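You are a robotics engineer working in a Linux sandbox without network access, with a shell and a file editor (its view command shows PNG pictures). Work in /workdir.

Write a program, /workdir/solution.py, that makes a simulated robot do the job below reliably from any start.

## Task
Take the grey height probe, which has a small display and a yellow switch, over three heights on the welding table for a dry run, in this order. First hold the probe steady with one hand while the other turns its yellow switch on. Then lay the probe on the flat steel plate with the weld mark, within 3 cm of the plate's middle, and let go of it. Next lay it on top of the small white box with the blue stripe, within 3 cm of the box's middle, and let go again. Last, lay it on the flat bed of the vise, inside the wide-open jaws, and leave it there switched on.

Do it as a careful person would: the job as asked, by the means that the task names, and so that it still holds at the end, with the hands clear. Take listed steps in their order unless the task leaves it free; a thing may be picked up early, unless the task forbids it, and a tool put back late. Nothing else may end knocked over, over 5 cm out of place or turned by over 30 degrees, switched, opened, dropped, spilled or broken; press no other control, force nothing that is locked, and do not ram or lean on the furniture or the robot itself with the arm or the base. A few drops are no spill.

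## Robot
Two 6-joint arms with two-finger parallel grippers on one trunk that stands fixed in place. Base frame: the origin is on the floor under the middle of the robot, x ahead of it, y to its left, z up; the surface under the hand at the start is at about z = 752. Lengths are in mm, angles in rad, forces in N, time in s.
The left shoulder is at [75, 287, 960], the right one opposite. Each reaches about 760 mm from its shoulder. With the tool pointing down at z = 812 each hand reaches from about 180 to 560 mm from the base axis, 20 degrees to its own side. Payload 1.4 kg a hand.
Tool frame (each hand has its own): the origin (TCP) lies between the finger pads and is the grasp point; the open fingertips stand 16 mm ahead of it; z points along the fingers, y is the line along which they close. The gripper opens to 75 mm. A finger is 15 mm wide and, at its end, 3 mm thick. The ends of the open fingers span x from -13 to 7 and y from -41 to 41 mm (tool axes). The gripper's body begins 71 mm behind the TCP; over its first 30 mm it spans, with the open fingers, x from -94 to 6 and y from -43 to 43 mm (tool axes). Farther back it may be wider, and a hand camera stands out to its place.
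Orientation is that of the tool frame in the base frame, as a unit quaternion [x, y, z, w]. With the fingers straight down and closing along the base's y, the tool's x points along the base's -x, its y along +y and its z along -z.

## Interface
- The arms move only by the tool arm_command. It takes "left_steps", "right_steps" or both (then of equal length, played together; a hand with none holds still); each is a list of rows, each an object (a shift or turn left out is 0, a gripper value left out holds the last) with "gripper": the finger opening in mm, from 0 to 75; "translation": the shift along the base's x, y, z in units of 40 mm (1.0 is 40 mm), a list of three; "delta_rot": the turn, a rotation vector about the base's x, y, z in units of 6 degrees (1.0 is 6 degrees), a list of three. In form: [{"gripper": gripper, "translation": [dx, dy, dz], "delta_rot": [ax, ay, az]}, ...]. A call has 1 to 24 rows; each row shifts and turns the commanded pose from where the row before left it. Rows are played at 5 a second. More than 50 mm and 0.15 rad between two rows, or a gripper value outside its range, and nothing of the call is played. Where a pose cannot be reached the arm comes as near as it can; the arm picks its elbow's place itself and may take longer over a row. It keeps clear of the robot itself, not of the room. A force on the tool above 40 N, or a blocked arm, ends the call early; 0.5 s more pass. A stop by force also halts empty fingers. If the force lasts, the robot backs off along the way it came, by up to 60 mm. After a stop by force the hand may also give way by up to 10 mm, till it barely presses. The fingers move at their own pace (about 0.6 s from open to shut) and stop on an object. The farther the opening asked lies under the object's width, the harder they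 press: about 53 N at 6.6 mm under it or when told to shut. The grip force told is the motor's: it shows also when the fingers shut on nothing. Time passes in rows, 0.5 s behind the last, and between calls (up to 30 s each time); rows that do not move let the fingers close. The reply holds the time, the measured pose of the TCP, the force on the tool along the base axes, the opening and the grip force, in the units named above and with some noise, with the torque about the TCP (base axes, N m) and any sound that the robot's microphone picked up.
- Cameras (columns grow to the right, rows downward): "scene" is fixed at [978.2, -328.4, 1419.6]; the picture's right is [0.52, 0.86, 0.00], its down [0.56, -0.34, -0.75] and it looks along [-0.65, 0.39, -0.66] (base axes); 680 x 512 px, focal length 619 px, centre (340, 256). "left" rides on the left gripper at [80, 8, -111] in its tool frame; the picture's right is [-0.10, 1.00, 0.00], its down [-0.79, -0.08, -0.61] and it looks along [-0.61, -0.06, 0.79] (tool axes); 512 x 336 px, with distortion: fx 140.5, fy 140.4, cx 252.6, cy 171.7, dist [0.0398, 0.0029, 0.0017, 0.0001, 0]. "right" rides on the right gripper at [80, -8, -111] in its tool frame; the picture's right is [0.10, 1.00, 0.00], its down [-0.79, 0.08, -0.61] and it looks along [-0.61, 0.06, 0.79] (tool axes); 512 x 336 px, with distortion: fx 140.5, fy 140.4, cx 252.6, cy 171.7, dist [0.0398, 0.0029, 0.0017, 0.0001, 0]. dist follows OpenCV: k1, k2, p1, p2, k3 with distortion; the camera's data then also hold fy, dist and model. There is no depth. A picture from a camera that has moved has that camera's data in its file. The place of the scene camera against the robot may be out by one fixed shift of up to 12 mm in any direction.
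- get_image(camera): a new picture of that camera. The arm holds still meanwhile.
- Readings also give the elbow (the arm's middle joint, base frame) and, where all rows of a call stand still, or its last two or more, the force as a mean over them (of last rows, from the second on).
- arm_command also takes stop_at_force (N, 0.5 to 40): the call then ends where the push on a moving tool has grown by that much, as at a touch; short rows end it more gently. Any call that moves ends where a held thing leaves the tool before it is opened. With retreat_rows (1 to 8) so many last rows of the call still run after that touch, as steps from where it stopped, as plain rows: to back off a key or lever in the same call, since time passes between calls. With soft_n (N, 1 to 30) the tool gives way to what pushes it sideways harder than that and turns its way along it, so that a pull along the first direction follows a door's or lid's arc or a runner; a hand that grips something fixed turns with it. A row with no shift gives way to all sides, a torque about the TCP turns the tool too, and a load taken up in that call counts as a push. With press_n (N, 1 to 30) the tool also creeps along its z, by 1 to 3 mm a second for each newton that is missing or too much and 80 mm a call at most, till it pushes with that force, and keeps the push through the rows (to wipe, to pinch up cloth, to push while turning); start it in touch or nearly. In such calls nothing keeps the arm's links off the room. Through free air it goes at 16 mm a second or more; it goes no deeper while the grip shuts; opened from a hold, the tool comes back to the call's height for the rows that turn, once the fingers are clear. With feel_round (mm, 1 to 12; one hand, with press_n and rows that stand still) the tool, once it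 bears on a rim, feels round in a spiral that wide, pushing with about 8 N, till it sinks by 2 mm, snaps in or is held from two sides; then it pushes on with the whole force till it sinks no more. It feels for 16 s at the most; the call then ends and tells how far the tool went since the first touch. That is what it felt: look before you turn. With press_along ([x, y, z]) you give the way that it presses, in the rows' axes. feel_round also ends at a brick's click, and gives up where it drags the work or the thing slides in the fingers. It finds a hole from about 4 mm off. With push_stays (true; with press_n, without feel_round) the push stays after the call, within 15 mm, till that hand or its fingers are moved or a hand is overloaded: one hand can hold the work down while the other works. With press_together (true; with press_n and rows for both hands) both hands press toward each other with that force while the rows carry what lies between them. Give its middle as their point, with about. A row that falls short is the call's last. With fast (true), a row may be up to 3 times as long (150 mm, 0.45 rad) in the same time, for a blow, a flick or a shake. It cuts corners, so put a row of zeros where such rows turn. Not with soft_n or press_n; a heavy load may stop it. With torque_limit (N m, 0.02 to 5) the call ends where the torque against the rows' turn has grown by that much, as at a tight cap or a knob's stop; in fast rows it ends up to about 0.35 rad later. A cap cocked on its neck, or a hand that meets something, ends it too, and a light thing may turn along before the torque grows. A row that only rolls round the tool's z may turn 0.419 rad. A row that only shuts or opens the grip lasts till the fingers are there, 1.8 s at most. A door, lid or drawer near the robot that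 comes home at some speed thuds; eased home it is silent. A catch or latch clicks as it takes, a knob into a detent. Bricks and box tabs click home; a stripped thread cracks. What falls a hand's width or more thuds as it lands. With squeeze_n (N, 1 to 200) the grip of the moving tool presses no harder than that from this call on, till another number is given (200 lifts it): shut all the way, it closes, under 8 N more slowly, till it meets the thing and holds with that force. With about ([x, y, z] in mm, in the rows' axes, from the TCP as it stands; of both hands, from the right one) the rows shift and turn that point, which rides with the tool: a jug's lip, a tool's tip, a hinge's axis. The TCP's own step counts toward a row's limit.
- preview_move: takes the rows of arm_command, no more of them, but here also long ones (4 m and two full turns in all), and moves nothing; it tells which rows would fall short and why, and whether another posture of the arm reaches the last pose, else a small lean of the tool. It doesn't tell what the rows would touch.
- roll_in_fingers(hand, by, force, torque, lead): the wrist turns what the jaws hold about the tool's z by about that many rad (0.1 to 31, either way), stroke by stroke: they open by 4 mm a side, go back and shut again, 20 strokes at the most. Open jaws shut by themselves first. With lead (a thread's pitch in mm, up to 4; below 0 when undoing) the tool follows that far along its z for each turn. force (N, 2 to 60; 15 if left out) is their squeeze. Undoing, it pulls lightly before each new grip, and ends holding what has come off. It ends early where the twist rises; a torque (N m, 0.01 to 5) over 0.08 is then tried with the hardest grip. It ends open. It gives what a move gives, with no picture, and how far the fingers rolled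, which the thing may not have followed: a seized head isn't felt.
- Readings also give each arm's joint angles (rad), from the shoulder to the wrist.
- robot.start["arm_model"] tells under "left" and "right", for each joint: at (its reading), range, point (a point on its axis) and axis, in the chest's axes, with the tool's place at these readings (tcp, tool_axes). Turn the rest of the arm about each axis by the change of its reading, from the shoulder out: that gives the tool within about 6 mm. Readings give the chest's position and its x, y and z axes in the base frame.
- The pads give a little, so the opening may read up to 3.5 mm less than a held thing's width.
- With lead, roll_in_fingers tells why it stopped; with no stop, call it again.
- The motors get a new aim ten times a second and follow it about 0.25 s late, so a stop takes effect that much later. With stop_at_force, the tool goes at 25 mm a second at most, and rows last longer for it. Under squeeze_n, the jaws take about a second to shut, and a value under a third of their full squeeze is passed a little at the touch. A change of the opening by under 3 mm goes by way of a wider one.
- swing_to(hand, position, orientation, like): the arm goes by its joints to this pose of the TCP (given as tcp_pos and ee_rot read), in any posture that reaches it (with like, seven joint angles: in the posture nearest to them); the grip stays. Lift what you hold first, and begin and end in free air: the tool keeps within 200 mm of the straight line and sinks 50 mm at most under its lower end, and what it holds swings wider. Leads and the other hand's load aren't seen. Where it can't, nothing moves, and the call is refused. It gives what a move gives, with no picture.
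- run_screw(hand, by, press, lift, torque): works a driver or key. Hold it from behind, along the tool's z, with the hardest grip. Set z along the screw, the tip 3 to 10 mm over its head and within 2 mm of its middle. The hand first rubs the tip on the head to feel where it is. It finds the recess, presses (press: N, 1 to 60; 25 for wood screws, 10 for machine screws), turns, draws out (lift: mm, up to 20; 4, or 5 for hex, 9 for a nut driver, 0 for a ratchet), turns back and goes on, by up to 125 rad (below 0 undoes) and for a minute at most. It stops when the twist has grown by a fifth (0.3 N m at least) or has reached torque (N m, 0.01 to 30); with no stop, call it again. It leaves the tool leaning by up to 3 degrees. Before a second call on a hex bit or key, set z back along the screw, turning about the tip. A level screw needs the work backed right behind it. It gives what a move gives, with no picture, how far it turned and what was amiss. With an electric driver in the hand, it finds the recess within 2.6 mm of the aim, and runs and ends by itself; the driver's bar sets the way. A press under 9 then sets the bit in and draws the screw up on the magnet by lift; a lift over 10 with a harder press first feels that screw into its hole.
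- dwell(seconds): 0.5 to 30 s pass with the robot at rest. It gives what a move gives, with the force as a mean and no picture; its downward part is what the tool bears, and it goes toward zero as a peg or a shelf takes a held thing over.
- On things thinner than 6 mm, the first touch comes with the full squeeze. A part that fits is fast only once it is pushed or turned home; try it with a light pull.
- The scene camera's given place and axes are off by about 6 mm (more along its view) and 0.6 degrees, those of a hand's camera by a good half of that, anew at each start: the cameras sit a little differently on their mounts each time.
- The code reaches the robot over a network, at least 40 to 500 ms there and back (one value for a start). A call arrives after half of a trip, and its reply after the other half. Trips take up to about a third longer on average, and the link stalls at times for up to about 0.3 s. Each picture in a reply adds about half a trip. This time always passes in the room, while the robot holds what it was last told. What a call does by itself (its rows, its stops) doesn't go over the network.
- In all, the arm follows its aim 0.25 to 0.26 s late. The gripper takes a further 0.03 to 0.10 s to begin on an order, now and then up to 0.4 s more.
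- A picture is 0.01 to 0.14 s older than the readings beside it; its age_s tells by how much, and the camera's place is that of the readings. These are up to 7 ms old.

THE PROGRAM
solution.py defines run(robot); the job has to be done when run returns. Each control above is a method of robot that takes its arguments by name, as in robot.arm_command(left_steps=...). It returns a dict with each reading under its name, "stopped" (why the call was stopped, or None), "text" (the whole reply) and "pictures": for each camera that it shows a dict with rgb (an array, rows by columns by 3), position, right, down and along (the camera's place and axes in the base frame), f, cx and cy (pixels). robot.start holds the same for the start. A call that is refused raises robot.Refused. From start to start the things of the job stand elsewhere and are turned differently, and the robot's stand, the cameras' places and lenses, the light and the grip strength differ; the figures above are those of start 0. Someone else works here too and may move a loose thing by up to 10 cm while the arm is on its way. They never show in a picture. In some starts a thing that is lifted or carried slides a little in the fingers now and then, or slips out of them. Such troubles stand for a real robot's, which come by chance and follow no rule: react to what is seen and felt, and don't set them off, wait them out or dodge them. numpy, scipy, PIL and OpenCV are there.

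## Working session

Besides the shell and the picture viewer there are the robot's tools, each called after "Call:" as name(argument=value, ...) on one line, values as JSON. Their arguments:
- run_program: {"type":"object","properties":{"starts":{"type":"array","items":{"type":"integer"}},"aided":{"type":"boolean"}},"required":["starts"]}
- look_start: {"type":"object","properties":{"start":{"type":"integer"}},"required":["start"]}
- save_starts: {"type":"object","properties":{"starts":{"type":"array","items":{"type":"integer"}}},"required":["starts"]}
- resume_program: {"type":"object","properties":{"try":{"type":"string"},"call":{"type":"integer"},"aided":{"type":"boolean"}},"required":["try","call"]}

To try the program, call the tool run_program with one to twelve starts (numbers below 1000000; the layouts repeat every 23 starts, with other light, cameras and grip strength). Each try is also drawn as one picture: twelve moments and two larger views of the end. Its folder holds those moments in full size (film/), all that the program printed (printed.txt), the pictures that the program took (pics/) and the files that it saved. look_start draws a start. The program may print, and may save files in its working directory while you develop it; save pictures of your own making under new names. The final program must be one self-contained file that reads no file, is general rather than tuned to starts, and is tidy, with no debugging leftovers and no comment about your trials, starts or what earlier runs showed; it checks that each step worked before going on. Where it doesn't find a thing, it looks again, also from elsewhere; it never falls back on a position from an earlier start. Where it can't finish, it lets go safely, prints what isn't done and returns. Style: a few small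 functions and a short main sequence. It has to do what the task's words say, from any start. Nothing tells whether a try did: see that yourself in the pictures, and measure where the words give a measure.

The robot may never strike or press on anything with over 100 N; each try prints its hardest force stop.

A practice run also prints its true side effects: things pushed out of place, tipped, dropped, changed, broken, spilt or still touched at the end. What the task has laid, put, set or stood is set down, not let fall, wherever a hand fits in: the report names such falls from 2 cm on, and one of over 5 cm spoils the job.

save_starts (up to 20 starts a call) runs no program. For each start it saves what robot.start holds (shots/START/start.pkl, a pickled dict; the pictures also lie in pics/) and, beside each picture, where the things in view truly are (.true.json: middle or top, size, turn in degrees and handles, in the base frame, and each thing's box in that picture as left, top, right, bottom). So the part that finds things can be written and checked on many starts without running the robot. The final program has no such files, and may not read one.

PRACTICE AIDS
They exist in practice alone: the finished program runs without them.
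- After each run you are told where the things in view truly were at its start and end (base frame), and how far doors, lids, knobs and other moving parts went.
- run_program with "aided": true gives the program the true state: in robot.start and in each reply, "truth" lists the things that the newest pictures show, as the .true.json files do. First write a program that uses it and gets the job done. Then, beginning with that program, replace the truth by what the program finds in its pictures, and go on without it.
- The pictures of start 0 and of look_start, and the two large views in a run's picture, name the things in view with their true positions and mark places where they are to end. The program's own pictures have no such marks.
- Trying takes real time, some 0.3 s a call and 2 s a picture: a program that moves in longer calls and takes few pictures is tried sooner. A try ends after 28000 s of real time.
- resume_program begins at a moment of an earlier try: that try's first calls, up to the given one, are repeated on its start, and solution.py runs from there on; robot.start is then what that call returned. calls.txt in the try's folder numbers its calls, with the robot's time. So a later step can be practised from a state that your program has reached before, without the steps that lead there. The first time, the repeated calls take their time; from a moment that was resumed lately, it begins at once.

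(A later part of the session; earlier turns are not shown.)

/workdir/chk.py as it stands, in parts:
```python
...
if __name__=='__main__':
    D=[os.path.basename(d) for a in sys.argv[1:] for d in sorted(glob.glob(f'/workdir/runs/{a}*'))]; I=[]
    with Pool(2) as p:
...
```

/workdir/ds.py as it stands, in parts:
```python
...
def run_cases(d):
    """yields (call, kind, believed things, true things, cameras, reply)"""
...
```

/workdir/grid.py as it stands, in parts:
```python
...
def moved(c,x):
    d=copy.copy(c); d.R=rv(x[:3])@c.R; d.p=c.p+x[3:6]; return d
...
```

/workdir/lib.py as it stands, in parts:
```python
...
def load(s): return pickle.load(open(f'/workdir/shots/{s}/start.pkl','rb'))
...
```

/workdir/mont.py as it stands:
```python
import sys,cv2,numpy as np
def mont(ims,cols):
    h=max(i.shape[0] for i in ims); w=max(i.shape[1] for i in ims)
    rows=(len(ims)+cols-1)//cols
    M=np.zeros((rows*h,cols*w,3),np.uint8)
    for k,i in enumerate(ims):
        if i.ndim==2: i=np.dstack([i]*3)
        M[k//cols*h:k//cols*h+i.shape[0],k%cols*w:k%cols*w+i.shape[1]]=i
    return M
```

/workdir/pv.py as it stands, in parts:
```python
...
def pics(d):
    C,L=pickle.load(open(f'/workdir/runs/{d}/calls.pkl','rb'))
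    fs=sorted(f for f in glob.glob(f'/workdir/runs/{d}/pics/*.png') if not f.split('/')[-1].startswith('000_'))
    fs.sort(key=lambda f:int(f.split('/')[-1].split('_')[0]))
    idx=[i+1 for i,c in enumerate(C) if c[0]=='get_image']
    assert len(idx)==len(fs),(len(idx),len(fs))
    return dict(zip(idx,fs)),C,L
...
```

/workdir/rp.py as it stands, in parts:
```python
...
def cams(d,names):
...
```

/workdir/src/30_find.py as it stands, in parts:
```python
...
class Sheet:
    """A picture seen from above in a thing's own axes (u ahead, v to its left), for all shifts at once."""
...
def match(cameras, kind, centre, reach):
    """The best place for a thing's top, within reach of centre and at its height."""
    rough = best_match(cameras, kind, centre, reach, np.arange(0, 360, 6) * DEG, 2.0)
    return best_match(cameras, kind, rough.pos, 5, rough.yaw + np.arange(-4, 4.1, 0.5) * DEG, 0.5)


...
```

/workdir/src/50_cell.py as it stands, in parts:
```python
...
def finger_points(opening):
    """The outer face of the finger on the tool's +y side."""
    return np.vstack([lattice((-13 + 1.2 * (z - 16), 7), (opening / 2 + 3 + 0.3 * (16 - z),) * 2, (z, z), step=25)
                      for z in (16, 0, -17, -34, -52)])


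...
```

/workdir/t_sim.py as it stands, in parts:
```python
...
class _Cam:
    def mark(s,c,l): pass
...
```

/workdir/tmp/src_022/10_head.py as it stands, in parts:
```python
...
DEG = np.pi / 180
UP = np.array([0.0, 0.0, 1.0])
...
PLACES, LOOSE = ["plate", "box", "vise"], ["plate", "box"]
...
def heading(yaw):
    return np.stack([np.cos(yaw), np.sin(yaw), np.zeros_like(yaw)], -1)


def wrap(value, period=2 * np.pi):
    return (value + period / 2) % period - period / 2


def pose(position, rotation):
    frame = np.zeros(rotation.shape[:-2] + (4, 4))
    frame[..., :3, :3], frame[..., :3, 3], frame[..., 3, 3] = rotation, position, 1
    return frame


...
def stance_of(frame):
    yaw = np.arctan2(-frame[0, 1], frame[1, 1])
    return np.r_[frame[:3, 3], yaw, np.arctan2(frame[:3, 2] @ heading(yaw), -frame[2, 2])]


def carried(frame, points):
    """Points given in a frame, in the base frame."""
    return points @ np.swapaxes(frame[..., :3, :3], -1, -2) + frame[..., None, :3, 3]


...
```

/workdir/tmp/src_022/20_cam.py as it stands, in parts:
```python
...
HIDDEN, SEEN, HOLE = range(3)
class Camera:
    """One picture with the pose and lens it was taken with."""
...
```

```bash
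cd /workdir && cat pv.py | head -30; cat ds.py | head -20; cat > tmp/q.py <<'E'
import pickle,glob,os,numpy as np
for d in sorted(glob.glob('/workdir/runs/0*_start*')):
    if not os.path.exists(d+'/calls.pkl'): continue
    C=pickle.load(open(d+'/calls.pkl','rb')); C=C[0] if isinstance(C,tuple) else C
    print(os.path.basename(d),len(C),sum(bool(c[2].get('truth')) for c in C),end=' | ')
C=pickle.load(open(sorted(glob.glob('/workdir/runs/021*'))[0]+'/calls.pkl','rb'))[0]
print()
for i,c in enumerate(C[28:75]):
    t=[t for t in c[2].get('truth') or [] if t['name']=='laser height probe']
    print(i+29,c[0],c[1].get('camera'),c[2].get('left_opening'),c[2].get('left_tcp_pos'),t and (t[0]['centre'],t[0]['yaw'],t[0].get('tilt')))
E
python3 tmp/q.py
```

```text
"""pv.py run_start call... : montage of the pictures taken at those calls"""
import sys,glob,pickle,cv2,numpy as np
from mont import mont
def pics(d):
    C,L=pickle.load(open(f'/workdir/runs/{d}/calls.pkl','rb'))
    fs=sorted(f for f in glob.glob(f'/workdir/runs/{d}/pics/*.png') if not f.split('/')[-1].startswith('000_'))
    fs.sort(key=lambda f:int(f.split('/')[-1].split('_')[0]))
    idx=[i+1 for i,c in enumerate(C) if c[0]=='get_image']
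    assert len(idx)==len(fs),(len(idx),len(fs))
    return dict(zip(idx,fs)),C,L
if __name__=='__main__':
    ims=[]
    for a in sys.argv[1:]:
        if 'start' in a: P=pics(a)[0]
        else:
            im=cv2.imread(P[int(a)]); ims.append(im if im.shape[1]<600 else cv2.resize(im,(512,386),interpolation=cv2.INTER_AREA))
    cv2.imwrite('/workdir/tmp/m.png',mont(ims,3 if len(ims)!=4 else 2))
"""datasets: calibrated cameras with truth"""
import sys,time,glob,pickle,os
from lib import load,truth
exec(''.join(open(f).read() for f in sorted(glob.glob('/workdir/src/[0-9]*.py'))))
np.set_printoptions(precision=2,suppress=True,linewidth=200)
NM={'probe':'laser height probe','plate':'weld test plate','box':'nozzle box','vise':'vise bed','guard':'clear spatter guard'}
def things_of(T,corner):
    out={}
    for k,n in NM.items():
        if n not in T: continue
        t=T[n]; p=np.array(t.get('centre',t.get('top')),float)+np.r_[wrap(corner-[23,20],50),0]; y=t['yaw']*DEG
        if k=='vise': p=p+[0,-13.5,0]; y+=np.pi
        if k=='guard': p=p-17*heading(y+np.pi/2)
        p[2]=p[2]+15 if k=='probe' else KINDS[k].tops[0]; out[k]=Thing(p,y,t.get('tilt') or 0)
    return out
def mark_holes(c,corner):
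    spots=spot_holes(c,*((WORK_AREA,600) if c.name=='scene' else (c.pos+[100,0,0],400)))
    for h in spots[np.hypot(*wrap(spots[:,:2]-corner,PITCH).T)<3.5]: c.mark(h+lattice((-4,4),(-4,4),(0,0)),HOLE)
def run_cases(d):
    """yields (call, kind, believed things, true things, cameras, reply)"""Traceback (most recent call last):
  File "/workdir/tmp/q.py", line 4, in <module>
    C=pickle.load(open(d+'/calls.pkl','rb')); C=C[0] if isinstance(C,tuple) else C
EOFError: Ran out of input
```

```bash
cd /workdir && cat > tmp/q.py <<'E'
import pickle,glob,os,numpy as np
for d in sorted(glob.glob('/workdir/runs/0*_start*')):
    if not os.path.exists(d+'/calls.pkl') or not os.path.getsize(d+'/calls.pkl'): continue
    C=pickle.load(open(d+'/calls.pkl','rb')); C=C[0] if isinstance(C,tuple) else C
    print(os.path.basename(d)[:3]+'/'+d.split('start')[1],len(C),sum(bool(c[2].get('truth')) for c in C),end=' | ')
C=pickle.load(open(sorted(glob.glob('/workdir/runs/020*'))[0]+'/calls.pkl','rb'))[0]
print()
for i,c in enumerate(C[28:70]):
    t=[t for t in c[2].get('truth') or [] if t['name']=='laser height probe']
    print(i+29,c[0][:3],c[1].get('camera'),c[2].get('left_opening'),c[2].get('left_tcp_pos'),t and (t[0]['centre'],t[0]['yaw'],t[0].get('tilt')))
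E
python3 tmp/q.py; sed -n 20,50p ds.py
```

```text
    """yields (call, kind, believed things, true things, cameras, reply)"""
    from pv import pics
    P,C,L=pics(d); T={}; Ts=[]
    for c in C:
        for t in c[2].get('truth') or []: T[t['name']]=t
        Ts.append(dict(T))
    cam=Camera(dict(rgb=cv2.imread(P[1])[...,::-1],**__import__('json').load(open(P[1][:-3]+'json'))))
    corner=-fit_grid(cam,spot_holes(cam,WORK_AREA,600),cam.pos,0,2*DEG,24)[0][:2]
    for call,kind,things,cams in L:
        cs=[]
        for c in cams:
            o=Camera.__new__(Camera); o.__dict__.update(c); o.rgb=np.ascontiguousarray(cv2.imread(P[c['rgb'][0]])[...,::-1]); o.name=c['rgb'][1]
            o.marks=cv2.imdecode(c['marks'],0) if 'marks' in c else np.unpackbits(c['clear'])[:o.rgb.shape[0]*o.rgb.shape[1]].reshape(o.rgb.shape[:2]); cs.append(o)
            if 'clear' in c: mark_holes(o,corner)
        yield call,kind,{a:Thing(*b) for a,b in things.items()},things_of({**Ts[-1],**Ts[call-1]},corner),cs,C[call-1][2]
def start_case(s):
    f=f'/workdir/tmp/cal{s}.pkl'; st=load(s); cams=[Camera(st['pictures'][n]) for n in('scene','left','right')]; corner=np.array([23,20.])
    if not os.path.exists(f):
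        fits=[fit_grid(cams[0],spot_holes(cams[0],WORK_AREA,600),cams[0].pos,corner,2*DEG,24)]
        for c,h in zip(cams[1:],('left','right')):
            tip=np.array(st[h+'_tcp_pos']); fits.append(fit_grid(c,spot_holes(c,tip,350),tip,corner,9*DEG,15))
        pickle.dump(fits,open(f,'wb'))
    fits=pickle.load(open(f,'rb')); out=[]; T={}
    for k in range(s%23,100,23): T={**truth(k),**T}
    for c,h,fit in zip(cams,('scene','left','right'),fits):
        if fit is None or h!='scene' and np.abs(fit[0][:3]).max()>22: continue
        if h!='scene':
            tip=pose(np.array(st[h+'_tcp_pos']),Rotation.from_quat(st[h+'_ee_rot']).as_matrix())
            for side in (1,-1): c.mark(carried(tip,np.vstack([finger_points(75),finger_points(63)])*[1,side,1]),HIDDEN)
        c.move(fit[0],c.pos if h=='scene' else np.array(st[h+'_tcp_pos'])); c.name=h; out.append(c); mark_holes(c,corner)
    return things_of(T,corner),outTraceback (most recent call last):
  File "/workdir/tmp/q.py", line 4, in <module>
    C=pickle.load(open(d+'/calls.pkl','rb')); C=C[0] if isinstance(C,tuple) else C
EOFError: Ran out of input
```

```bash
cd /workdir && cat > tmp/q.py <<'E'
import pickle,glob,os,numpy as np
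for d in sorted(glob.glob('/workdir/runs/0*_start*')):
    try: C=pickle.load(open(d+'/calls.pkl','rb')); C=C[0] if isinstance(C,tuple) else C
    except Exception: continue
    print(os.path.basename(d)[:3]+'/'+d.split('start')[1],len(C),sum(bool(c[2].get('truth')) for c in C),end=' | ')
C=pickle.load(open(sorted(glob.glob('/workdir/runs/020*'))[0]+'/calls.pkl','rb'))[0]
print()
for i,c in enumerate(C[28:70]):
    t=[t for t in c[2].get('truth') or [] if t['name']=='laser height probe']
    print(i+29,c[0][:3],c[1].get('camera'),c[2].get('left_opening'),c[2].get('left_tcp_pos'),t and (t[0]['centre'],t[0]['yaw'],t[0].get('tilt')))
E
python3 tmp/q.py
```

```text
011/0 1 1 | 011/1 1 1 | 011/14 1 1 | 011/2 1 1 | 012/0 447 447 | 012/1 452 452 | 012/14 234 234 | 012/2 496 496 | 013/0 228 228 | 013/1 259 259 | 013/15 432 432 | 013/2 200 200 | 013/7 200 200 | 013/8 516 516 | 015/26 305 305 | 015/27 278 278 | 015/28 208 208 | 015/29 289 289 | 015/31 341 341 | 015/32 205 205 | 015/33 348 348 | 015/34 300 300 | 015/35 206 206 | 015/36 204 204 | 015/39 212 212 | 015/40 205 205 | 016/31 272 272 | 016/33 361 361 | 016/41 290 290 | 016/42 265 265 | 016/43 291 291 | 016/44 351 351 | 016/45 64 64 | 017/35 360 360 | 017/37 265 265 | 017/38 265 265 | 017/44 264 264 | 017/45 268 268 | 017/46 275 275 | 018/47 262 262 | 018/48 298 298 | 018/50 491 491 | 018/51 313 313 | 018/52 316 316 | 018/53 258 258 | 018/55 390 390 | 018/57 276 276 | 019/49 278 278 | 019/50 265 265 | 019/54 259 259 | 019/56 282 282 | 019/58 319 319 | 019/59 282 282 | 019/60 270 270 | 019/61 317 317 | 020/62 286 286 | 020/63 292 292 | 020/64 266 266 | 020/65 269 269 | 020/66 273 273 | 020/67 264 264 | 020/68 278 278 | 020/69 273 273 | 021/70 179 179 | 021/71 355 355 | 021/72 177 177 | 021/73 184 184 | 021/74 208 208 | 021/75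 372 372 | 024/104 292 292 | 024/111 310 310 | 
29 get left None None ([382.0, 87.0, 767.0], 0.0, 0)
30 arm None 56.1 [382.6, 82.9, 830.9] ([382.0, 87.0, 767.0], 0.0, 0)
31 arm None 56.1 [380.1, 84.4, 814.2] ([382.0, 87.0, 767.0], 0.0, 0)
32 arm None 56.1 [380.9, 84.2, 803.2] ([382.0, 87.0, 767.0], 0.0, 0)
33 arm None 56.1 [380.4, 84.1, 786.8] ([382.0, 87.0, 767.0], 0.0, 0)
34 arm None 56.1 [379.6, 86.0, 775.9] ([382.0, 87.0, 767.0], 0.0, 0)
35 arm None 39.4 [379.7, 85.7, 776.0] ([382.0, 88.0, 767.0], 0.0, 0)
36 arm None 39.4 [373.8, 89.2, 778.6] ([376.0, 92.0, 769.0], 0.0, 2)
37 arm None 39.4 [382.0, 84.8, 813.8] ([384.0, 87.0, 804.0], 0.0, 0)
38 arm None 39.4 [414.1, 258.6, 833.9] ([411.0, 260.0, 824.0], -105.0, 1)
39 get left None None ([411.0, 260.0, 824.0], -105.0, 1)
40 arm None 39.4 [418.0, 260.3, 831.2] ([415.0, 261.0, 821.0], -105.0, 1)
41 arm None 39.4 [420.6, 260.0, 824.2] ([418.0, 262.0, 815.0], -105.0, 1)
42 arm None 39.4 [415.7, 261.0, 803.3] ([413.0, 263.0, 794.0], -105.0, 0)
43 arm None 39.4 [415.8, 261.0, 800.2] ([413.0, 263.0, 791.0], -105.0, 0)
44 arm None 39.4 [415.8, 261.0, 795.8] ([413.0, 263.0, 787.0], -105.0, 0)
45 arm None 39.4 [416.1, 260.8, 791.6] ([414.0, 263.0, 782.0], -105.0, 0)
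46 arm None 39.4 [417.3, 260.8, 787.9] ([415.0, 263.0, 779.0], -105.0, 0)
47 arm None 39.4 [417.4, 260.9, 784.1] ([415.0, 263.0, 775.0], -105.0, 0)
48 arm None 39.4 [417.2, 260.7, 779.8] ([415.0, 263.0, 771.0], -105.0, 0)
49 arm None 39.4 [418.1, 260.7, 776.2] ([416.0, 263.0, 767.0], -105.0, 0)
50 arm None 39.4 [418.1, 261.8, 776.0] ([416.0, 263.0, 767.0], -105.0, 0)
51 arm None 39.4 [418.2, 261.4, 775.9] ([416.0, 263.0, 767.0], -105.0, 0)
52 arm None 39.4 [418.1, 261.3, 776.4] ([416.0, 263.0, 767.0], -105.0, 0)
53 arm None 55.7 [417.6, 261.4, 774.2] ([416.0, 263.0, 767.0], -105.0, 0)
54 arm None 55.7 [412.6, 262.3, 778.5] ([416.0, 263.0, 767.0], -105.0, 0)
55 arm None 55.7 [417.6, 260.2, 800.6] ([416.0, 263.0, 767.0], -105.0, 0)
56 arm None 55.7 [417.1, 259.7, 812.7] ([416.0, 263.0, 767.0], -105.0, 0)
57 arm None 55.7 [416.6, 261.0, 824.7] ([416.0, 263.0, 767.0], -105.0, 0)
58 arm None 55.7 [416.7, 260.8, 824.7] ([416.0, 263.0, 767.0], -105.0, 0)
59 arm None 55.7 [419.0, 259.7, 837.2] ([416.0, 263.0, 767.0], -105.0, 0)
60 arm None 55.7 [417.7, 259.7, 850.1] ([416.0, 263.0, 767.0], -105.0, 0)
61 arm None 55.7 [417.0, 260.3, 862.2] ([416.0, 263.0, 767.0], -105.0, 0)
62 arm None 55.7 [417.2, 260.7, 874.3] ([416.0, 263.0, 767.0], -105.0, 0)
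63 arm None 55.7 [303.8, 383.0, 948.3] ([416.0, 263.0, 767.0], -105.0, 0)
64 arm None 55.7 [422.9, 165.3, 949.2] ([416.0, 263.0, 767.0], -105.0, 0)
65 get left None None ([416.0, 263.0, 767.0], -105.0, 0)
66 arm None 55.7 [305.8, 386.2, 952.1] ([416.0, 263.0, 767.0], -105.0, 0)
67 arm None 55.7 [305.6, 386.3, 952.1] ([416.0, 263.0, 767.0], -105.0, 0)
68 get right None None ([416.0, 263.0, 767.0], -105.0, 0)
69 arm None 55.7 [305.5, 386.3, 952.1] ([416.0, 263.0, 767.0], -105.0, 0)
70 get scene None None ([416.0, 263.0, 767.0], -105.0, 0)
```

```bash
cd /workdir && cat > tmp/q.py <<'E'
import pickle,glob,os,numpy as np
from scipy.spatial.transform import Rotation as R
np.set_printoptions(precision=0,suppress=True)
n=0; moved=[]
for d in sorted(glob.glob('/workdir/runs/0*_start*')):
    try: C=pickle.load(open(d+'/calls.pkl','rb')); C=C[0] if isinstance(C,tuple) else C
    except Exception: continue
    name=os.path.basename(d)[:3]+'/'+d.split('start')[1]
    for h in('left','right'):
        ep=[]
        for i,c in enumerate(C):
            r=c[2]
            if h+'_opening' not in r: continue
            t=[t for t in r.get('truth') or [] if t['name']=='laser height probe']
            if 36<r[h+'_opening']<43 and r[h+'_finger_force']>5:
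                if t: ep.append((i+1,R.from_quat(r[h+'_ee_rot']).inv().apply(np.array(t[0]['centre'])-r[h+'_tcp_pos']),t[0].get('tilt') or 0,t[0]['centre'][2]))
            elif ep:
                if max(e[3] for e in ep)>785:
                    n+=1; P=np.array([e[1] for e in ep]); st=np.linalg.norm(np.diff(P,axis=0),axis=1)
                    if np.linalg.norm(P-P[0],axis=1).max()>9 or max(e[2] for e in ep)>7: print(name,h,ep[0][0],'first',P[0],'last',P[-1],'biggest step',st.max().round(),'at',ep[st.argmax()+1][0],'tilt',max(e[2] for e in ep))
                ep=[]
    # moves of an unheld probe
    last=None
    for i,c in enumerate(C):
        r=c[2]; t=[t for t in r.get('truth') or [] if t['name']=='laser height probe']
        if 'left_opening' not in r or not t: continue
        held=any(r[h+'_opening']<45 and np.linalg.norm(np.array(t[0]['centre'])-r[h+'_tcp_pos'])<110 for h in('left','right'))
        p=np.array(t[0]['centre'])
        if last is not None and not held and not last[1] and np.linalg.norm(p-last[0])>12:
            moved.append(f"{name} #{i+1} by {p-last[0]} hand dist before {min(np.linalg.norm(last[0]-last[2][h+'_tcp_pos']) for h in('left','right')):.0f} after {min(np.linalg.norm(last[0]-r[h+'_tcp_pos']) for h in('left','right')):.0f}")
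        last=(p,held,r)
print(n,'carries'); print('\n'.join(moved))
E
python3 tmp/q.py
```

```text
012/0 left 20 first [-2. 12. 47.] last [12.  5. 32.] biggest step 21.0 at 26 tilt 3
012/0 right 415 first [ 2. -0. 11.] last [-1. -1. 14.] biggest step 7.0 at 419 tilt 8
012/1 right 162 first [ -3. -15.   9.] last [ -3. -16.  10.] biggest step 17.0 at 166 tilt 4
012/1 right 217 first [ -4. -17.   2.] last [ -3. -15.   3.] biggest step 15.0 at 226 tilt 3
012/1 right 272 first [ -4. -17.   2.] last [ -2. -15.   6.] biggest step 14.0 at 277 tilt 3
012/1 right 327 first [ -3. -17.   2.] last [ -3. -16.   4.] biggest step 17.0 at 332 tilt 2
012/1 right 388 first [  0. -16.  28.] last [  1. -17.  26.] biggest step 15.0 at 390 tilt 3
012/2 right 262 first [-16.  -2.  13.] last [-16.  -2.  25.] biggest step 7.0 at 271 tilt 1
012/2 right 316 first [ 0. -2. 14.] last [-2. -1. 20.] biggest step 4.0 at 326 tilt 11
012/2 right 463 first [-2. -2. 23.] last [-2. -1. 27.] biggest step 7.0 at 471 tilt 11
013/0 left 51 first [ 2. 14. 38.] last [19.  1. 24.] biggest step 14.0 at 56 tilt 3
013/1 right 194 first [ -2. -15.   9.] last [-4. -3.  8.] biggest step 12.0 at 197 tilt 2
013/1 right 230 first [-13.  -2.  32.] last [ 1. -8. 34.] biggest step 11.0 at 233 tilt 3
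013/2 left 99 first [-1. -1.  6.] last [-3. -3. 18.] biggest step 5.0 at 102 tilt 4
013/7 left 19 first [-1.  3.  5.] last [ 5. -5. 12.] biggest step 8.0 at 22 tilt 1
013/7 left 100 first [-6.  4.  6.] last [ 5. -8. 15.] biggest step 12.0 at 104 tilt 2
013/8 left 22 first [14.  4. 11.] last [15.  2. -1.] biggest step 12.0 at 28 tilt 2
015/26 right 218 first [  2. -14.  13.] last [ 1. -5. 10.] biggest step 8.0 at 222 tilt 2
015/26 right 276 first [-13.  -5.  28.] last [-3. -8. 28.] biggest step 9.0 at 279 tilt 2
015/27 left 19 first [ 8. -2.  5.] last [ 8.  4. 13.] biggest step 9.0 at 23 tilt 4
015/27 right 215 first [11. -9.  7.] last [-2. -6.  7.] biggest step 14.0 at 218 tilt 2
015/28 right 143 first [ 1. -6. 11.] last [-2.  0.  6.] biggest step 6.0 at 146 tilt 2
015/29 left 22 first [-5. 10.  5.] last [2. 4. 3.] biggest step 7.0 at 27 tilt 2
015/29 left 105 first [4. 4. 2.] last [ 4. 12.  4.] biggest step 6.0 at 108 tilt 2
015/29 right 201 first [ 1. -3.  3.] last [-0. -4.  3.] biggest step 1.0 at 202 tilt 9
015/31 left 22 first [ 5.  4. 14.] last [-0.  2.  5.] biggest step 10.0 at 26 tilt 3
015/31 left 141 first [1. 1. 9.] last [11. -0. 11.] biggest step 11.0 at 144 tilt 2
015/33 left 22 first [16.  6. 13.] last [17. -2. -3.] biggest step 12.0 at 28 tilt 3
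015/33 left 201 first [ 4. 18. 31.] last [-2. 10. 36.] biggest step 14.0 at 205 tilt 4
015/34 right 270 first [-8. -1. 12.] last [-3. -1. 18.] biggest step 5.0 at 273 tilt 4
015/35 left 98 first [5. 3. 7.] last [-4.  9. 10.] biggest step 10.0 at 101 tilt 2
015/35 left 175 first [ 5. 10. 27.] last [-3.  6. 30.] biggest step 12.0 at 179 tilt 3
015/35 right 138 first [ -5. -21.  16.] last [18. -1. 15.] biggest step 28.0 at 141 tilt 2
015/36 left 19 first [16.  6. 12.] last [15. -2.  2.] biggest step 8.0 at 23 tilt 3
015/36 left 98 first [-8.  1. 11.] last [17.  2. 12.] biggest step 19.0 at 101 tilt 2
015/36 left 177 first [ 5. 20. 35.] last [ 3. 10. 35.] biggest step 13.0 at 181 tilt 4
015/36 right 137 first [-15.   4.  12.] last [-1.  2. 10.] biggest step 17.0 at 140 tilt 2
015/39 left 107 first [-5. -0. 10.] last [ 2.  5. 14.] biggest step 9.0 at 110 tilt 2
015/39 right 148 first [-10.  -9.  16.] last [-1. -3. 15.] biggest step 16.0 at 151 tilt 1
015/39 right 183 first [ 4. -6. 17.] last [ 11. -14.  21.] biggest step 9.0 at 186 tilt 3
015/40 left 20 first [24. 21. 23.] last [41.  7.  1.] biggest step 28.0 at 24 tilt 4
016/31 left 36 first [16.  2. 12.] last [10.  4.  5.] biggest step 8.0 at 41 tilt 3
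016/31 left 130 first [ 9.  2. 10.] last [11. 13. 13.] biggest step 7.0 at 133 tilt 1
016/31 left 230 first [ 9. 10. 17.] last [-1.  9. 21.] biggest step 13.0 at 234 tilt 2
016/33 left 36 first [11.  5. 16.] last [13. -1. -0.] biggest step 12.0 at 41 tilt 3
016/33 left 210 first [-5.  1. 10.] last [ 3. 16. 11.] biggest step 14.0 at 214 tilt 2
016/33 left 316 first [ 3. 18. 32.] last [-6. 11. 35.] biggest step 13.0 at 320 tilt 4
016/41 right 181 first [ 8.  0. 12.] last [-0. -1.  7.] biggest step 5.0 at 184 tilt 2
016/42 left 36 first [ 1.  4. 21.] last [13. -4. 15.] biggest step 10.0 at 40 tilt 3
016/42 left 125 first [16. -2.  8.] last [8. 3. 6.] biggest step 10.0 at 129 tilt 2
016/42 left 228 first [ 3. 18. 35.] last [-1.  6. 34.] biggest step 14.0 at 232 tilt 5
016/42 right 179 first [13.  3. 11.] last [ 7. -2. 14.] biggest step 7.0 at 184 tilt 3
016/43 left 35 first [-2. -3. -3.] last [ 3. -3.  6.] biggest step 7.0 at 40 tilt 4
016/43 right 208 first [-9. -3. 14.] last [-11.  -2.  17.] biggest step 4.0 at 213 tilt 9
016/44 left 119 first [ 8.  8. 10.] last [1. 2. 7.] biggest step 7.0 at 123 tilt 2
016/44 left 212 first [2. 3. 5.] last [17.  5.  4.] biggest step 9.0 at 215 tilt 2
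017/35 left 228 first [5. 2. 6.] last [-6. 11. 10.] biggest step 10.0 at 231 tilt 5
017/35 right 277 first [ -9. -22.  15.] last [-10.  -6.  17.] biggest step 15.0 at 280 tilt 2
017/37 right 186 first [ 6.  1. 15.] last [ 1. -1.  8.] biggest step 5.0 at 189 tilt 2
017/38 right 226 first [-13.  -1.  39.] last [-6.  0. 41.] biggest step 6.0 at 230 tilt 8
017/44 left 38 first [ 4.  7. 14.] last [11.  4. 10.] biggest step 8.0 at 42 tilt 2
017/44 right 137 first [ -1. -11.  12.] last [-3. -5. 10.] biggest step 7.0 at 140 tilt 1
017/45 left 37 first [-34.  -7.  25.] last [-40.  -7.  42.] biggest step 12.0 at 42 tilt 4
017/45 right 141 first [-7. -2. 14.] last [ -2. -10.   9.] biggest step 9.0 at 144 tilt 3
017/46 left 35 first [-3. 13. 49.] last [10.  2. 34.] biggest step 14.0 at 41 tilt 5
017/46 right 238 first [-9. -2. 25.] last [-4.  2. 24.] biggest step 5.0 at 241 tilt 10
018/47 right 185 first [ -0. -15.  12.] last [-3. -2. 11.] biggest step 13.0 at 188 tilt 2
018/47 right 230 first [-11.  -3.  35.] last [ 3. -6. 36.] biggest step 12.0 at 233 tilt 2
018/50 left 35 first [ 6. -1.  5.] last [ 6.  8. 13.] biggest step 9.0 at 39 tilt 4
018/50 left 166 first [ 4.  4. 10.] last [-5. 10. 12.] biggest step 9.0 at 169 tilt 3
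018/50 right 217 first [15. -7. 11.] last [ 3. -6. 12.] biggest step 12.0 at 220 tilt 3
018/50 right 269 first [ 3. -7.  7.] last [ 3. -6.  8.] biggest step 11.0 at 275 tilt 1
018/50 right 323 first [ 4. -7.  8.] last [ 4. -5.  8.] biggest step 11.0 at 329 tilt 2
018/50 right 377 first [ 4. -6.  7.] last [ 4. -6.  7.] biggest step 12.0 at 383 tilt 2
018/51 right 236 first [ 3. -7. 15.] last [1. 0. 9.] biggest step 5.0 at 239 tilt 2
018/52 left 191 first [2. 1. 6.] last [ 5. 13.  7.] biggest step 9.0 at 194 tilt 2
018/53 left 127 first [ 6. -1. 12.] last [-7.  8. 10.] biggest step 13.0 at 130 tilt 2
019/49 left 139 first [-5.  1.  8.] last [-0. -7. 11.] biggest step 8.0 at 143 tilt 5
019/49 right 195 first [ 9. 15. 17.] last [-0. -2. 11.] biggest step 23.0 at 198 tilt 2
019/50 left 35 first [ 6. -2.  5.] last [ 7.  5. 15.] biggest step 11.0 at 40 tilt 6
019/50 right 183 first [14. -8.  8.] last [ 1. -5. 13.] biggest step 12.0 at 186 tilt 4
019/54 left 35 first [17.  3. 13.] last [10.  3. 10.] biggest step 7.0 at 39 tilt 9
019/54 left 126 first [ 7.  2. 11.] last [11. 11. 13.] biggest step 8.0 at 129 tilt 3
019/54 left 227 first [11.  9. 19.] last [ 1.  8. 23.] biggest step 14.0 at 231 tilt 2
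019/56 left 39 first [ 9.  6. 15.] last [ 7. -1. -0.] biggest step 13.0 at 43 tilt 3
019/56 left 244 first [ 3. 20. 32.] last [-5. 11. 36.] biggest step 15.0 at 248 tilt 3
019/58 left 151 first [3. 3. 6.] last [-6. 10. 10.] biggest step 9.0 at 154 tilt 2
019/58 left 230 first [-1. 11. 14.] last [13. 12. 13.] biggest step 12.0 at 233 tilt 2
019/58 left 283 first [ 3. 13. 31.] last [-4.  7. 32.] biggest step 13.0 at 287 tilt 3
019/59 left 39 first [13.  4. 18.] last [13. -0. 10.] biggest step 6.0 at 43 tilt 2
019/59 left 244 first [ 6. 22. 40.] last [ 3.  9. 37.] biggest step 15.0 at 248 tilt 5
019/59 right 197 first [-13.   3.  14.] last [-1. -1. 10.] biggest step 16.0 at 201 tilt 2
019/60 left 235 first [-2. -4. 26.] last [-8.  1. 23.] biggest step 7.0 at 239 tilt 3
020/62 left 128 first [-2. -2.  8.] last [ 7.  0. 13.] biggest step 7.0 at 131 tilt 2
020/62 right 205 first [19. -4. 12.] last [-4. -3. 10.] biggest step 16.0 at 208 tilt 1
020/62 right 249 first [ 1. -5. 16.] last [ 10. -14.  19.] biggest step 9.0 at 252 tilt 5
020/63 left 66 first [ 8. 24. 22.] last [24.  4. 10.] biggest step 15.0 at 70 tilt 3
020/65 left 36 first [ 1.  4. 22.] last [ 9. -3.  9.] biggest step 10.0 at 41 tilt 3
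020/65 left 136 first [17. -3. 10.] last [8. 3. 8.] biggest step 8.0 at 140 tilt 2
020/65 left 235 first [-5. 19. 36.] last [-3.  6. 32.] biggest step 8.0 at 239 tilt 4
020/65 right 189 first [12.  2.  7.] last [ 4. -1.  7.] biggest step 6.0 at 192 tilt 2
020/66 left 37 first [ 0. -4. -4.] last [ 3. -2.  4.] biggest step 7.0 at 44 tilt 3
020/66 left 133 first [-5. -2.  6.] last [ 5. -2.  7.] biggest step 7.0 at 136 tilt 2
020/67 right 139 first [ -1. -11.  10.] last [-3. -4.  8.] biggest step 9.0 at 142 tilt 2
020/68 left 35 first [-35.  -8.  28.] last [-24.  -4.  48.] biggest step 21.0 at 41 tilt 4
020/68 left 137 first [-7. -1.  6.] last [14. -7. 25.] biggest step 20.0 at 140 tilt 4
020/69 left 35 first [-4. 12. 50.] last [ 9.  4. 34.] biggest step 14.0 at 40 tilt 4
021/71 left 38 first [2. 2. 3.] last [ 8. -1. 11.] biggest step 5.0 at 42 tilt 3
021/72 left 37 first [-1. -1. -6.] last [ 4. -9.  1.] biggest step 12.0 at 41 tilt 3
021/73 left 35 first [ 5. -2.  4.] last [ 4.  9. 15.] biggest step 8.0 at 39 tilt 4
021/73 right 91 first [11.  0. 11.] last [ 5. -9. 15.] biggest step 12.0 at 94 tilt 3
021/73 right 149 first [15.  5.  6.] last [ 9. -8. 14.] biggest step 19.0 at 153 tilt 2
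021/74 left 35 first [2. 1. 7.] last [3. 1. 7.] biggest step 7.0 at 53 tilt 3
021/74 left 95 first [4. 3. 6.] last [12.  2.  9.] biggest step 4.0 at 99 tilt 4
024/104 left 152 first [ 6.  4. 10.] last [-5. 10. 13.] biggest step 10.0 at 156 tilt 2
024/104 left 250 first [ 7. 13. 30.] last [-1.  5. 31.] biggest step 11.0 at 254 tilt 4
024/104 right 204 first [ -6. -22.  15.] last [16.  3. 16.] biggest step 28.0 at 207 tilt 2
024/111 left 37 first [ 0.  4. 23.] last [ 8. -3. 11.] biggest step 10.0 at 42 tilt 2
024/111 left 135 first [15. -2. 11.] last [ 7.  4. 10.] biggest step 9.0 at 138 tilt 2
024/111 left 271 first [-2. 19. 37.] last [-2.  6. 34.] biggest step 8.0 at 275 tilt 3
024/111 right 220 first [17.  1.  2.] last [13. -3. 13.] biggest step 10.0 at 224 tilt 3
294 carries
012/2 #55 by [ 17. -84.   0.] hand dist before 277 after 91
013/15 #52 by [-38.  79.   0.] hand dist before 112 after 88
015/27 #52 by [-9. 59.  0.] hand dist before 108 after 86
015/27 #53 by [-4. 25.  0.] hand dist before 123 after 123
015/34 #113 by [ 75. -55.   0.] hand dist before 419 after 103
016/33 #85 by [30. 43.  0.] hand dist before 87 after 77
016/33 #86 by [11. 14.  0.] hand dist before 116 after 110
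016/44 #80 by [ -2. -51.   0.] hand dist before 91 after 78
016/44 #81 by [ -2. -32.   0.] hand dist before 63 after 55
017/35 #197 by [ 57. -27.   0.] hand dist before 297 after 112
017/35 #198 by [11. -5.  0.] hand dist before 131 after 96
018/55 #76 by [14. 67.  0.] hand dist before 228 after 118
019/58 #124 by [ 66. -19.   0.] hand dist before 319 after 75
024/104 #124 by [ 41. -44.   0.] hand dist before 331 after 78
```

```bash
cd /workdir && cat > held.py <<'E'
"""pictures taken while the probe is held, from aided runs: -> tmp/held.pkl"""
from ds import *
from multiprocessing import Pool
def cases(d):
    out=[]; seen=set()
    try:
        from pv import pics
        P,C,L=pics(d)
        for call,kind,believed,true,cs,reply in run_cases(d):
            if call in seen or kind not in LOOSE or len(cs)!=2 or 'probe' not in true: continue
            seen.add(call); side=cs[1].name
            r=[c[2] for c in C[:call] if side+'_opening' in c[2]][-1]
            if not 36<r[side+'_opening']<43: continue
            q=Rotation.from_quat(r[side+'_ee_rot']).as_matrix(); st=stance_of(pose(np.array(r[side+'_tcp_pos']),q))
            out.append((f'{d} #{call}',true['probe'],st,[dict(c.__dict__,rgb=cv2.imencode('.png',c.rgb)[1],marks=cv2.imencode('.png',c.marks)[1]) for c in cs]))
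    except Exception as e: print(d,repr(e))
    return out
if __name__=='__main__':
    D=[os.path.basename(d) for a in('018','019','020','021','024') for d in sorted(glob.glob(f'/workdir/runs/{a}*'))]
    with Pool(2) as p: R=sum(p.map(cases,D),[])
    pickle.dump(R,open('/workdir/tmp/held.pkl','wb')); print(len(R))
E
OMP_NUM_THREADS=1 timeout 560 python3 held.py
cat > tmp/q.py <<'E'
import sys; sys.path.insert(0,'/workdir')
from rp import *
for n in ['141s','145s','146l']:
    c=cams('027_start130',[n]); print(n,match(c,'probe',np.r_[404,224,782.],70))
E
OMP_NUM_THREADS=1 python3 tmp/q.py
```

```text
136
141s Thing(pos=array([403.5, 224.5, 782. ]), yaw=np.float64(-1.579522973054868), score=np.float64(0.8275134705951744))
145s Thing(pos=array([404. , 224.5, 782. ]), yaw=np.float64(-1.5882496193148399), score=np.float64(0.8097067618080559))
146l fit (array([-5. ,  7.4,  5.4]), array([-1.6, -1.2,  2.2])) tip [399.6 227.5 848.3]
146l Thing(pos=array([403.5, 224. , 782. ]), yaw=np.float64(-1.579522973054868), score=np.float64(0.8247868698931069))
```

```bash
cd /workdir && cat > t_held.py <<'E'
from ds import *
from multiprocessing import Pool
def load_cams(L):
    out=[]
    for c in L:
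        o=Camera.__new__(Camera); o.__dict__.update(c); o.rgb=cv2.imdecode(c['rgb'],1); o.marks=cv2.imdecode(c['marks'],0); out.append(o)
    return out
def profile(cams,top,yaw,rate):
    """scores along the probe's axis (best within 5 mm sideways), per camera"""
    S=[np.maximum(rate(Sheet(c,top,80,70,1.0),yaw),0) for c in cams]
    S.append(np.linalg.norm(S,axis=0))
    return [s[:,75:86].max(1) for s in S]
def one(case):
    name,T,st,L=case; cams=load_cams(L); u=np.arange(-80,81); row=f'{name} tilt {st[4]/DEG:3.0f} side {abs(wrap(st[3]-T.yaw))>1.5:d} back {(T.pos-st[:3])@heading(st[3]):3.0f} t{T.score} |'
    res=[]
    for s in profile(cams,T.pos,T.yaw,rate_probe):
        near=np.abs(u)<=10; res+=[s[near].max(),u[near][s[near].argmax()],s[~near].max(),u[~near][s[~near].argmax()]]
        row+=' %.2f@%3d false %.2f@%3d |'%tuple(res[-4:])
    return row,res
if __name__=='__main__':
    R=pickle.load(open('tmp/held.pkl','rb'))
    with Pool(2) as p: O=p.map(one,R)
    for r,x in O:
        if x[8]<.6 or x[10]>x[8]-.15: print(r)
    X=np.array([x for r,x in O])
    for k,n in enumerate(('scene','hand','both')): print(n,'true',np.percentile(X[:,4*k],[0,5,25,50,75]),'false',np.percentile(X[:,4*k+2],[50,75,95,100]),'|shift|',np.percentile(abs(X[:,4*k+1]),[50,90,100]))
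E
OMP_NUM_THREADS=1 timeout 560 python3 t_held.py
```

```text
018_start47 #141 tilt  -2 side 0 back   1 t1 | 0.47@ 10 false 0.45@ 11 | 0.69@  0 false 0.39@ 11 | 0.69@  0 false 0.59@ 11 |
018_start50 #225 tilt   4 side 0 back   2 t1 | 0.13@  0 false 0.12@-19 | 0.59@  0 false 0.25@-11 | 0.59@  0 false 0.25@-11 |
018_start50 #274 tilt   4 side 0 back   1 t1 | 0.04@  8 false 0.13@-23 | 0.55@  0 false 0.34@ 12 | 0.55@  0 false 0.34@ 12 |
018_start50 #277 tilt   3 side 0 back   1 t0 | 0.39@ -1 false 0.28@ 15 | 0.55@  1 false 0.27@ 12 | 0.60@  0 false 0.31@ 14 |
018_start50 #280 tilt   5 side 0 back   0 t0 | 0.18@ -8 false 0.19@-18 | 0.56@  1 false 0.29@ 13 | 0.56@  1 false 0.29@ 13 |
018_start50 #328 tilt   4 side 0 back  -1 t0 | 0.08@ -6 false 0.11@-23 | 0.55@  0 false 0.33@ 11 | 0.55@  0 false 0.33@ 11 |
018_start50 #331 tilt   4 side 0 back   1 t0 | 0.44@  0 false 0.29@ 15 | 0.52@  3 false 0.27@ 14 | 0.60@  2 false 0.33@ 15 |
018_start50 #334 tilt   5 side 0 back   0 t0 | 0.07@  6 false 0.17@-21 | 0.54@  0 false 0.30@ 12 | 0.54@  0 false 0.30@ 12 |
018_start50 #382 tilt   5 side 0 back  -0 t0 | 0.08@  7 false 0.16@-20 | 0.54@  0 false 0.29@ 12 | 0.54@  0 false 0.29@ 12 |
018_start50 #388 tilt   5 side 0 back  -0 t0 | 0.08@ -5 false 0.18@-19 | 0.56@  1 false 0.30@ 12 | 0.56@  1 false 0.30@ 13 |
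018_start50 #437 tilt   5 side 0 back   1 t1 | 0.16@  5 false 0.20@-23 | 0.55@  1 false 0.25@ 13 | 0.55@  1 false 0.25@ 13 |
018_start50 #440 tilt   5 side 0 back   0 t1 | 0.28@ -4 false 0.17@ 14 | 0.56@  1 false 0.24@ 13 | 0.56@  1 false 0.24@ 13 |
018_start50 #488 tilt   4 side 0 back  -1 t1 | 0.21@ -3 false 0.16@-17 | 0.57@  0 false 0.37@ 12 | 0.57@  0 false 0.37@ 12 |
018_start51 #242 tilt   2 side 1 back   4 t1 | 0.00@-10 false 0.18@ 80 | 0.65@  2 false 0.55@ 11 | 0.65@  2 false 0.55@ 11 |
018_start51 #245 tilt   2 side 1 back   3 t1 | 0.01@ -9 false 0.13@ 79 | 0.65@  2 false 0.56@ 11 | 0.65@  2 false 0.56@ 11 |
018_start53 #183 tilt  -0 side 0 back  -1 t0 | 0.32@  5 false 0.30@-11 | 0.52@ -1 false 0.28@-11 | 0.56@ -1 false 0.40@-11 |
018_start53 #186 tilt  -0 side 0 back  -1 t1 | 0.20@-10 false 0.23@-11 | 0.51@  1 false 0.20@-11 | 0.51@  1 false 0.30@-11 |
019_start49 #146 tilt  -3 side 0 back  -3 t0 | 0.07@  1 false 0.13@-58 | 0.52@  0 false 0.26@-11 | 0.53@  0 false 0.26@-11 |
019_start49 #149 tilt  -4 side 0 back  -3 t4 | 0.13@ -4 false 0.07@ 11 | 0.54@ -1 false 0.28@-11 | 0.55@ -1 false 0.28@-11 |
019_start49 #201 tilt   2 side 1 back   1 t0 | 0.26@-10 false 0.29@-47 | 0.60@  1 false 0.49@ 11 | 0.60@  1 false 0.49@ 11 |
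019_start49 #204 tilt   1 side 1 back   0 t1 | 0.19@  1 false 0.20@-11 | 0.60@  1 false 0.52@ 11 | 0.63@  1 false 0.53@ 11 |
019_start50 #188 tilt   3 side 1 back   3 t1 | 0.23@ -4 false 0.15@-48 | 0.51@  0 false 0.26@ 80 | 0.51@  0 false 0.26@ 80 |
019_start50 #191 tilt   4 side 1 back   3 t4 | 0.20@ -8 false 0.17@-52 | 0.54@ -1 false 0.27@ 80 | 0.54@ -1 false 0.28@ 80 |
019_start58 #156 tilt   0 side 0 back   0 t1 | 0.10@  1 false 0.07@ 80 | 0.52@  0 false 0.26@ 13 | 0.53@  0 false 0.26@ 13 |
019_start58 #159 tilt   1 side 0 back   3 t3 | 0.06@ -3 false 0.10@ 74 | 0.46@ -1 false 0.27@-11 | 0.46@ -1 false 0.27@-11 |
019_start59 #203 tilt  -4 side 1 back   2 t1 | 0.32@-10 false 0.31@-11 | 0.64@  1 false 0.50@ 11 | 0.64@  1 false 0.50@ 11 |
019_start60 #143 tilt  -1 side 0 back  -4 t1 | 0.32@  1 false 0.24@-75 | 0.54@ -1 false 0.31@-11 | 0.54@ -1 false 0.31@-11 |
019_start60 #146 tilt  -1 side 0 back  -3 t0 | 0.26@ -6 false 0.18@ 11 | 0.55@ -1 false 0.30@-11 | 0.57@ -1 false 0.30@-11 |
019_start60 #195 tilt  -0 side 1 back  -4 t1 | 0.47@ -6 false 0.34@ 13 | 0.53@ -3 false 0.27@-11 | 0.57@ -5 false 0.34@ 13 |
019_start60 #198 tilt  -0 side 1 back  -3 t1 | 0.24@  1 false 0.19@-61 | 0.53@ -2 false 0.28@-11 | 0.53@ -2 false 0.28@-11 |
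019_start61 #177 tilt  -0 side 0 back  -1 t2 | 0.23@  9 false 0.19@ 11 | 0.59@  0 false 0.30@-11 | 0.59@  0 false 0.30@-11 |
019_start61 #230 tilt  10 side 0 back  11 t1 | 0.10@-10 false 0.15@-13 | 0.65@ -1 false 0.57@ 11 | 0.65@ -1 false 0.57@ 11 |
020_start63 #219 tilt  -1 side 1 back   6 t3 | 0.39@ -3 false 0.18@-63 | 0.63@  0 false 0.52@ 11 | 0.66@ -2 false 0.55@ 11 |
020_start66 #139 tilt   0 side 0 back  -4 t1 | 0.37@  1 false 0.24@-11 | 0.42@ -2 false 0.29@-11 | 0.51@ -1 false 0.32@-11 |
020_start66 #142 tilt   0 side 0 back  -5 t1 | 0.31@  0 false 0.26@ 16 | 0.38@  0 false 0.21@-11 | 0.44@  0 false 0.33@-11 |
020_start68 #143 tilt  -0 side 0 back -11 t4 | 0.30@  0 false 0.27@ 12 | 0.45@ -2 false 0.30@-11 | 0.49@  0 false 0.30@-11 |
020_start68 #146 tilt  -0 side 0 back -14 t4 | 0.35@ -1 false 0.27@-13 | 0.46@ -2 false 0.34@-11 | 0.54@ -1 false 0.34@-11 |
020_start68 #207 tilt   4 side 0 back   2 t0 | 0.41@  1 false 0.29@ 13 | 0.49@  3 false 0.28@ 14 | 0.60@  3 false 0.39@ 14 |
021_start72 #47 tilt  45 side 0 back   1 t2 | 0.38@ -2 false 0.28@-11 | 0.31@-10 false 0.43@-51 | 0.45@ -2 false 0.49@-50 |
021_start72 #50 tilt  43 side 0 back   1 t2 | 0.50@ -1 false 0.33@-11 | 0.21@-10 false 0.39@-24 | 0.53@ -1 false 0.39@-47 |
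021_start73 #46 tilt  51 side 0 back   8 t2 | 0.55@ -3 false 0.24@ 11 | 0.23@-10 false 0.28@-14 | 0.57@ -4 false 0.28@-14 |
021_start73 #52 tilt  50 side 0 back  10 t2 | 0.49@ -1 false 0.26@ 11 | 0.21@ -6 false 0.12@-11 | 0.51@ -1 false 0.26@ 11 |
021_start74 #49 tilt  24 side 0 back   3 t1 | 0.51@  0 false 0.28@ 11 | 0.66@  8 false 0.62@ 11 | 0.82@ -1 false 0.68@ 11 |
021_start74 #102 tilt  43 side 0 back   2 t2 | 0.20@ -2 false 0.22@ 79 | 0.13@  7 false 0.18@-67 | 0.20@ -2 false 0.22@ 79 |
021_start74 #105 tilt  42 side 0 back   2 t3 | 0.39@ -1 false 0.27@-11 | 0.16@ -6 false 0.10@-62 | 0.39@ -1 false 0.27@-11 |
021_start75 #46 tilt  31 side 0 back  11 t1 | 0.08@  0 false 0.32@-72 | 0.40@ 10 false 0.52@ 21 | 0.40@ 10 false 0.52@ 21 |
021_start75 #49 tilt  31 side 0 back   9 t1 | 0.28@-10 false 0.28@-11 | 0.42@  3 false 0.38@ 22 | 0.45@  1 false 0.38@ 22 |
024_start104 #158 tilt   1 side 0 back   7 t1 | 0.07@  2 false 0.19@-35 | 0.50@ -1 false 0.22@ 13 | 0.50@ -1 false 0.22@ 13 |
024_start104 #161 tilt   2 side 0 back   9 t1 | 0.06@-10 false 0.12@-26 | 0.50@ -1 false 0.26@-11 | 0.50@ -1 false 0.26@-11 |
scene true [0.   0.03 0.13 0.32 0.49] false [0.24 0.29 0.39 0.55] |shift| [ 2. 10. 10.]
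hand true [0.13 0.4  0.54 0.63 0.73] false [0.45 0.53 0.59 0.64] |shift| [ 1.  4. 10.]
both true [0.2  0.48 0.57 0.7  0.8 ] false [0.47 0.56 0.64 0.71] |shift| [ 1.  2. 10.]
```

```bash
cd /workdir && cat > tmp/q.py <<'E'
import sys; sys.path.insert(0,'/workdir')
from rp import *
from t_held import profile
MOUNT={'l':([80,8,-111],[[-0.10,1.00,0.00],[-0.79,-0.08,-0.61],[-0.61,-0.06,0.79]]),'r':([80,-8,-111],[[0.10,1.00,0.00],[-0.79,0.08,-0.61],[-0.61,0.06,0.79]])}
for names in (['157s','158l'],['160s','161l'],['239s','240l'],['242s','243l']):
    C=cams('027_start130',names); p,A=MOUNT['l']; R=C[1].axes@Rotation.from_matrix(np.array(A).T).as_matrix().T; tip=pose(C[1].pos-R@p,R)
    for side in (1,-1): C[1].mark(carried(tip,np.vstack([finger_points(39),finger_points(27)])*[1,side,1]),HIDDEN)
    st=stance_of(tip); print(names,st/[1,1,1,DEG,DEG])
    for s in profile(C,st[:3]+8*UP,st[3],rate_probe): print('  ',(s[::5]*100).astype(int),s.max().round(2),s.argmax()-80)
E
OMP_NUM_THREADS=1 python3 tmp/q.py
```

```text
158l fit (array([-4.7 , -4.52,  4.95]), array([-0.9 , -1.16,  2.24])) tip [358.64 119.8  839.79]
['157s', '158l'] [355.38 119.24 837.21  14.98   0.49]
   [ 0  0  0  0 29 49 55 40 28 24 10  0  0  0  0  0  0  3  0  1  0  0  4  3  0  2  1  0  1  0  0  0  0] 0.56 -49
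   [ 0  0  0  0  0  0  0  0 19 23  0  0  0  0  0  0  0  0  0  4 15 15 14 16 11  2  0  0  0  0  0  0  3] 0.24 -35
   [ 0  0  0  0 29 49 55 40 28 29 10  0  0  0  0  0  0  3  0  4 15 15 15 17 11  3  1  0  1  0  0  0  3] 0.56 -49
161l fit (array([-5.25, -3.13,  4.18]), array([-1.  , -1.11,  2.09])) tip [378.47  40.23 846.47]
['160s', '161l'] [375.25  39.66 843.85  14.74   1.04]
   [ 0  0  0  0 32 54 56 53 36 33 18  0  0  0  0  0  0  0  0  0  0  0  4  0  0  0  0  0  0  0  0  0  0] 0.59 -47
   [ 0  0  0  0  0  0  0  0 18 24  0  0  0  0  0  0  0  0  0  5 14 13 13 18 11  4  0  0  0  0  0  0  1] 0.25 -35
   [ 0  0  0  0 32 54 56 53 36 37 18  0  0  0  0  0  0  0  0  5 14 13 14 18 11  4  0  0  0  0  0  0  1] 0.59 -47
240l fit (array([-6.11, -5.78,  5.4 ]), array([-0.8 , -0.87,  2.08])) tip [354.33 117.93 841.38]
['239s', '240l'] [351.05 117.37 838.83  14.99  -0.16]
   [14 12 16  0  0 11  0  1  0  0  0  0  0  0  0  0 25 20  0  4  8  0  0  0  0  1  0  2  0  0  0  0  0] 0.25 0
   [ 0  0  0  0  0  0  0  0  7  0  0  0  0  0  0 32 26  0 37 28  6  0  0  0  4  2  6  5  0  6 13 12  0] 0.4 -3
   [14 12 16  0  0 11  0  1  7  0  0  0  0  0  0 32 31 20 37 28  8  0  0  0  4  2  6  6  0  6 13 12  0] 0.4 -3
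243l fit (array([-5.62, -3.25,  4.35]), array([-0.88, -1.01,  2.17])) tip [378.09  40.21 846.26]
['242s', '243l'] [374.86  39.63 843.66  14.83   0.77]
   [12  2  2  0  0  1  1  0  0  0  0  0  0  0  0  0 25 18  0  0  5  0  1  0  0  0  0  0  0  0  0  1  1] 0.26 0
   [ 0  0  0  0  0  0  0  0  7  0  0  0  0  0  0 27 33  0 32 27  0  0  0  0  6  7  6  6  2  4 14  9 11] 0.43 -2
   [12  2  2  0  0  1  1  0  7  0  0  0  0  0  0 27 34 18 32 27  5  0  1  0  6  7  6  6  2  4 14  9 11] 0.43 -2
```

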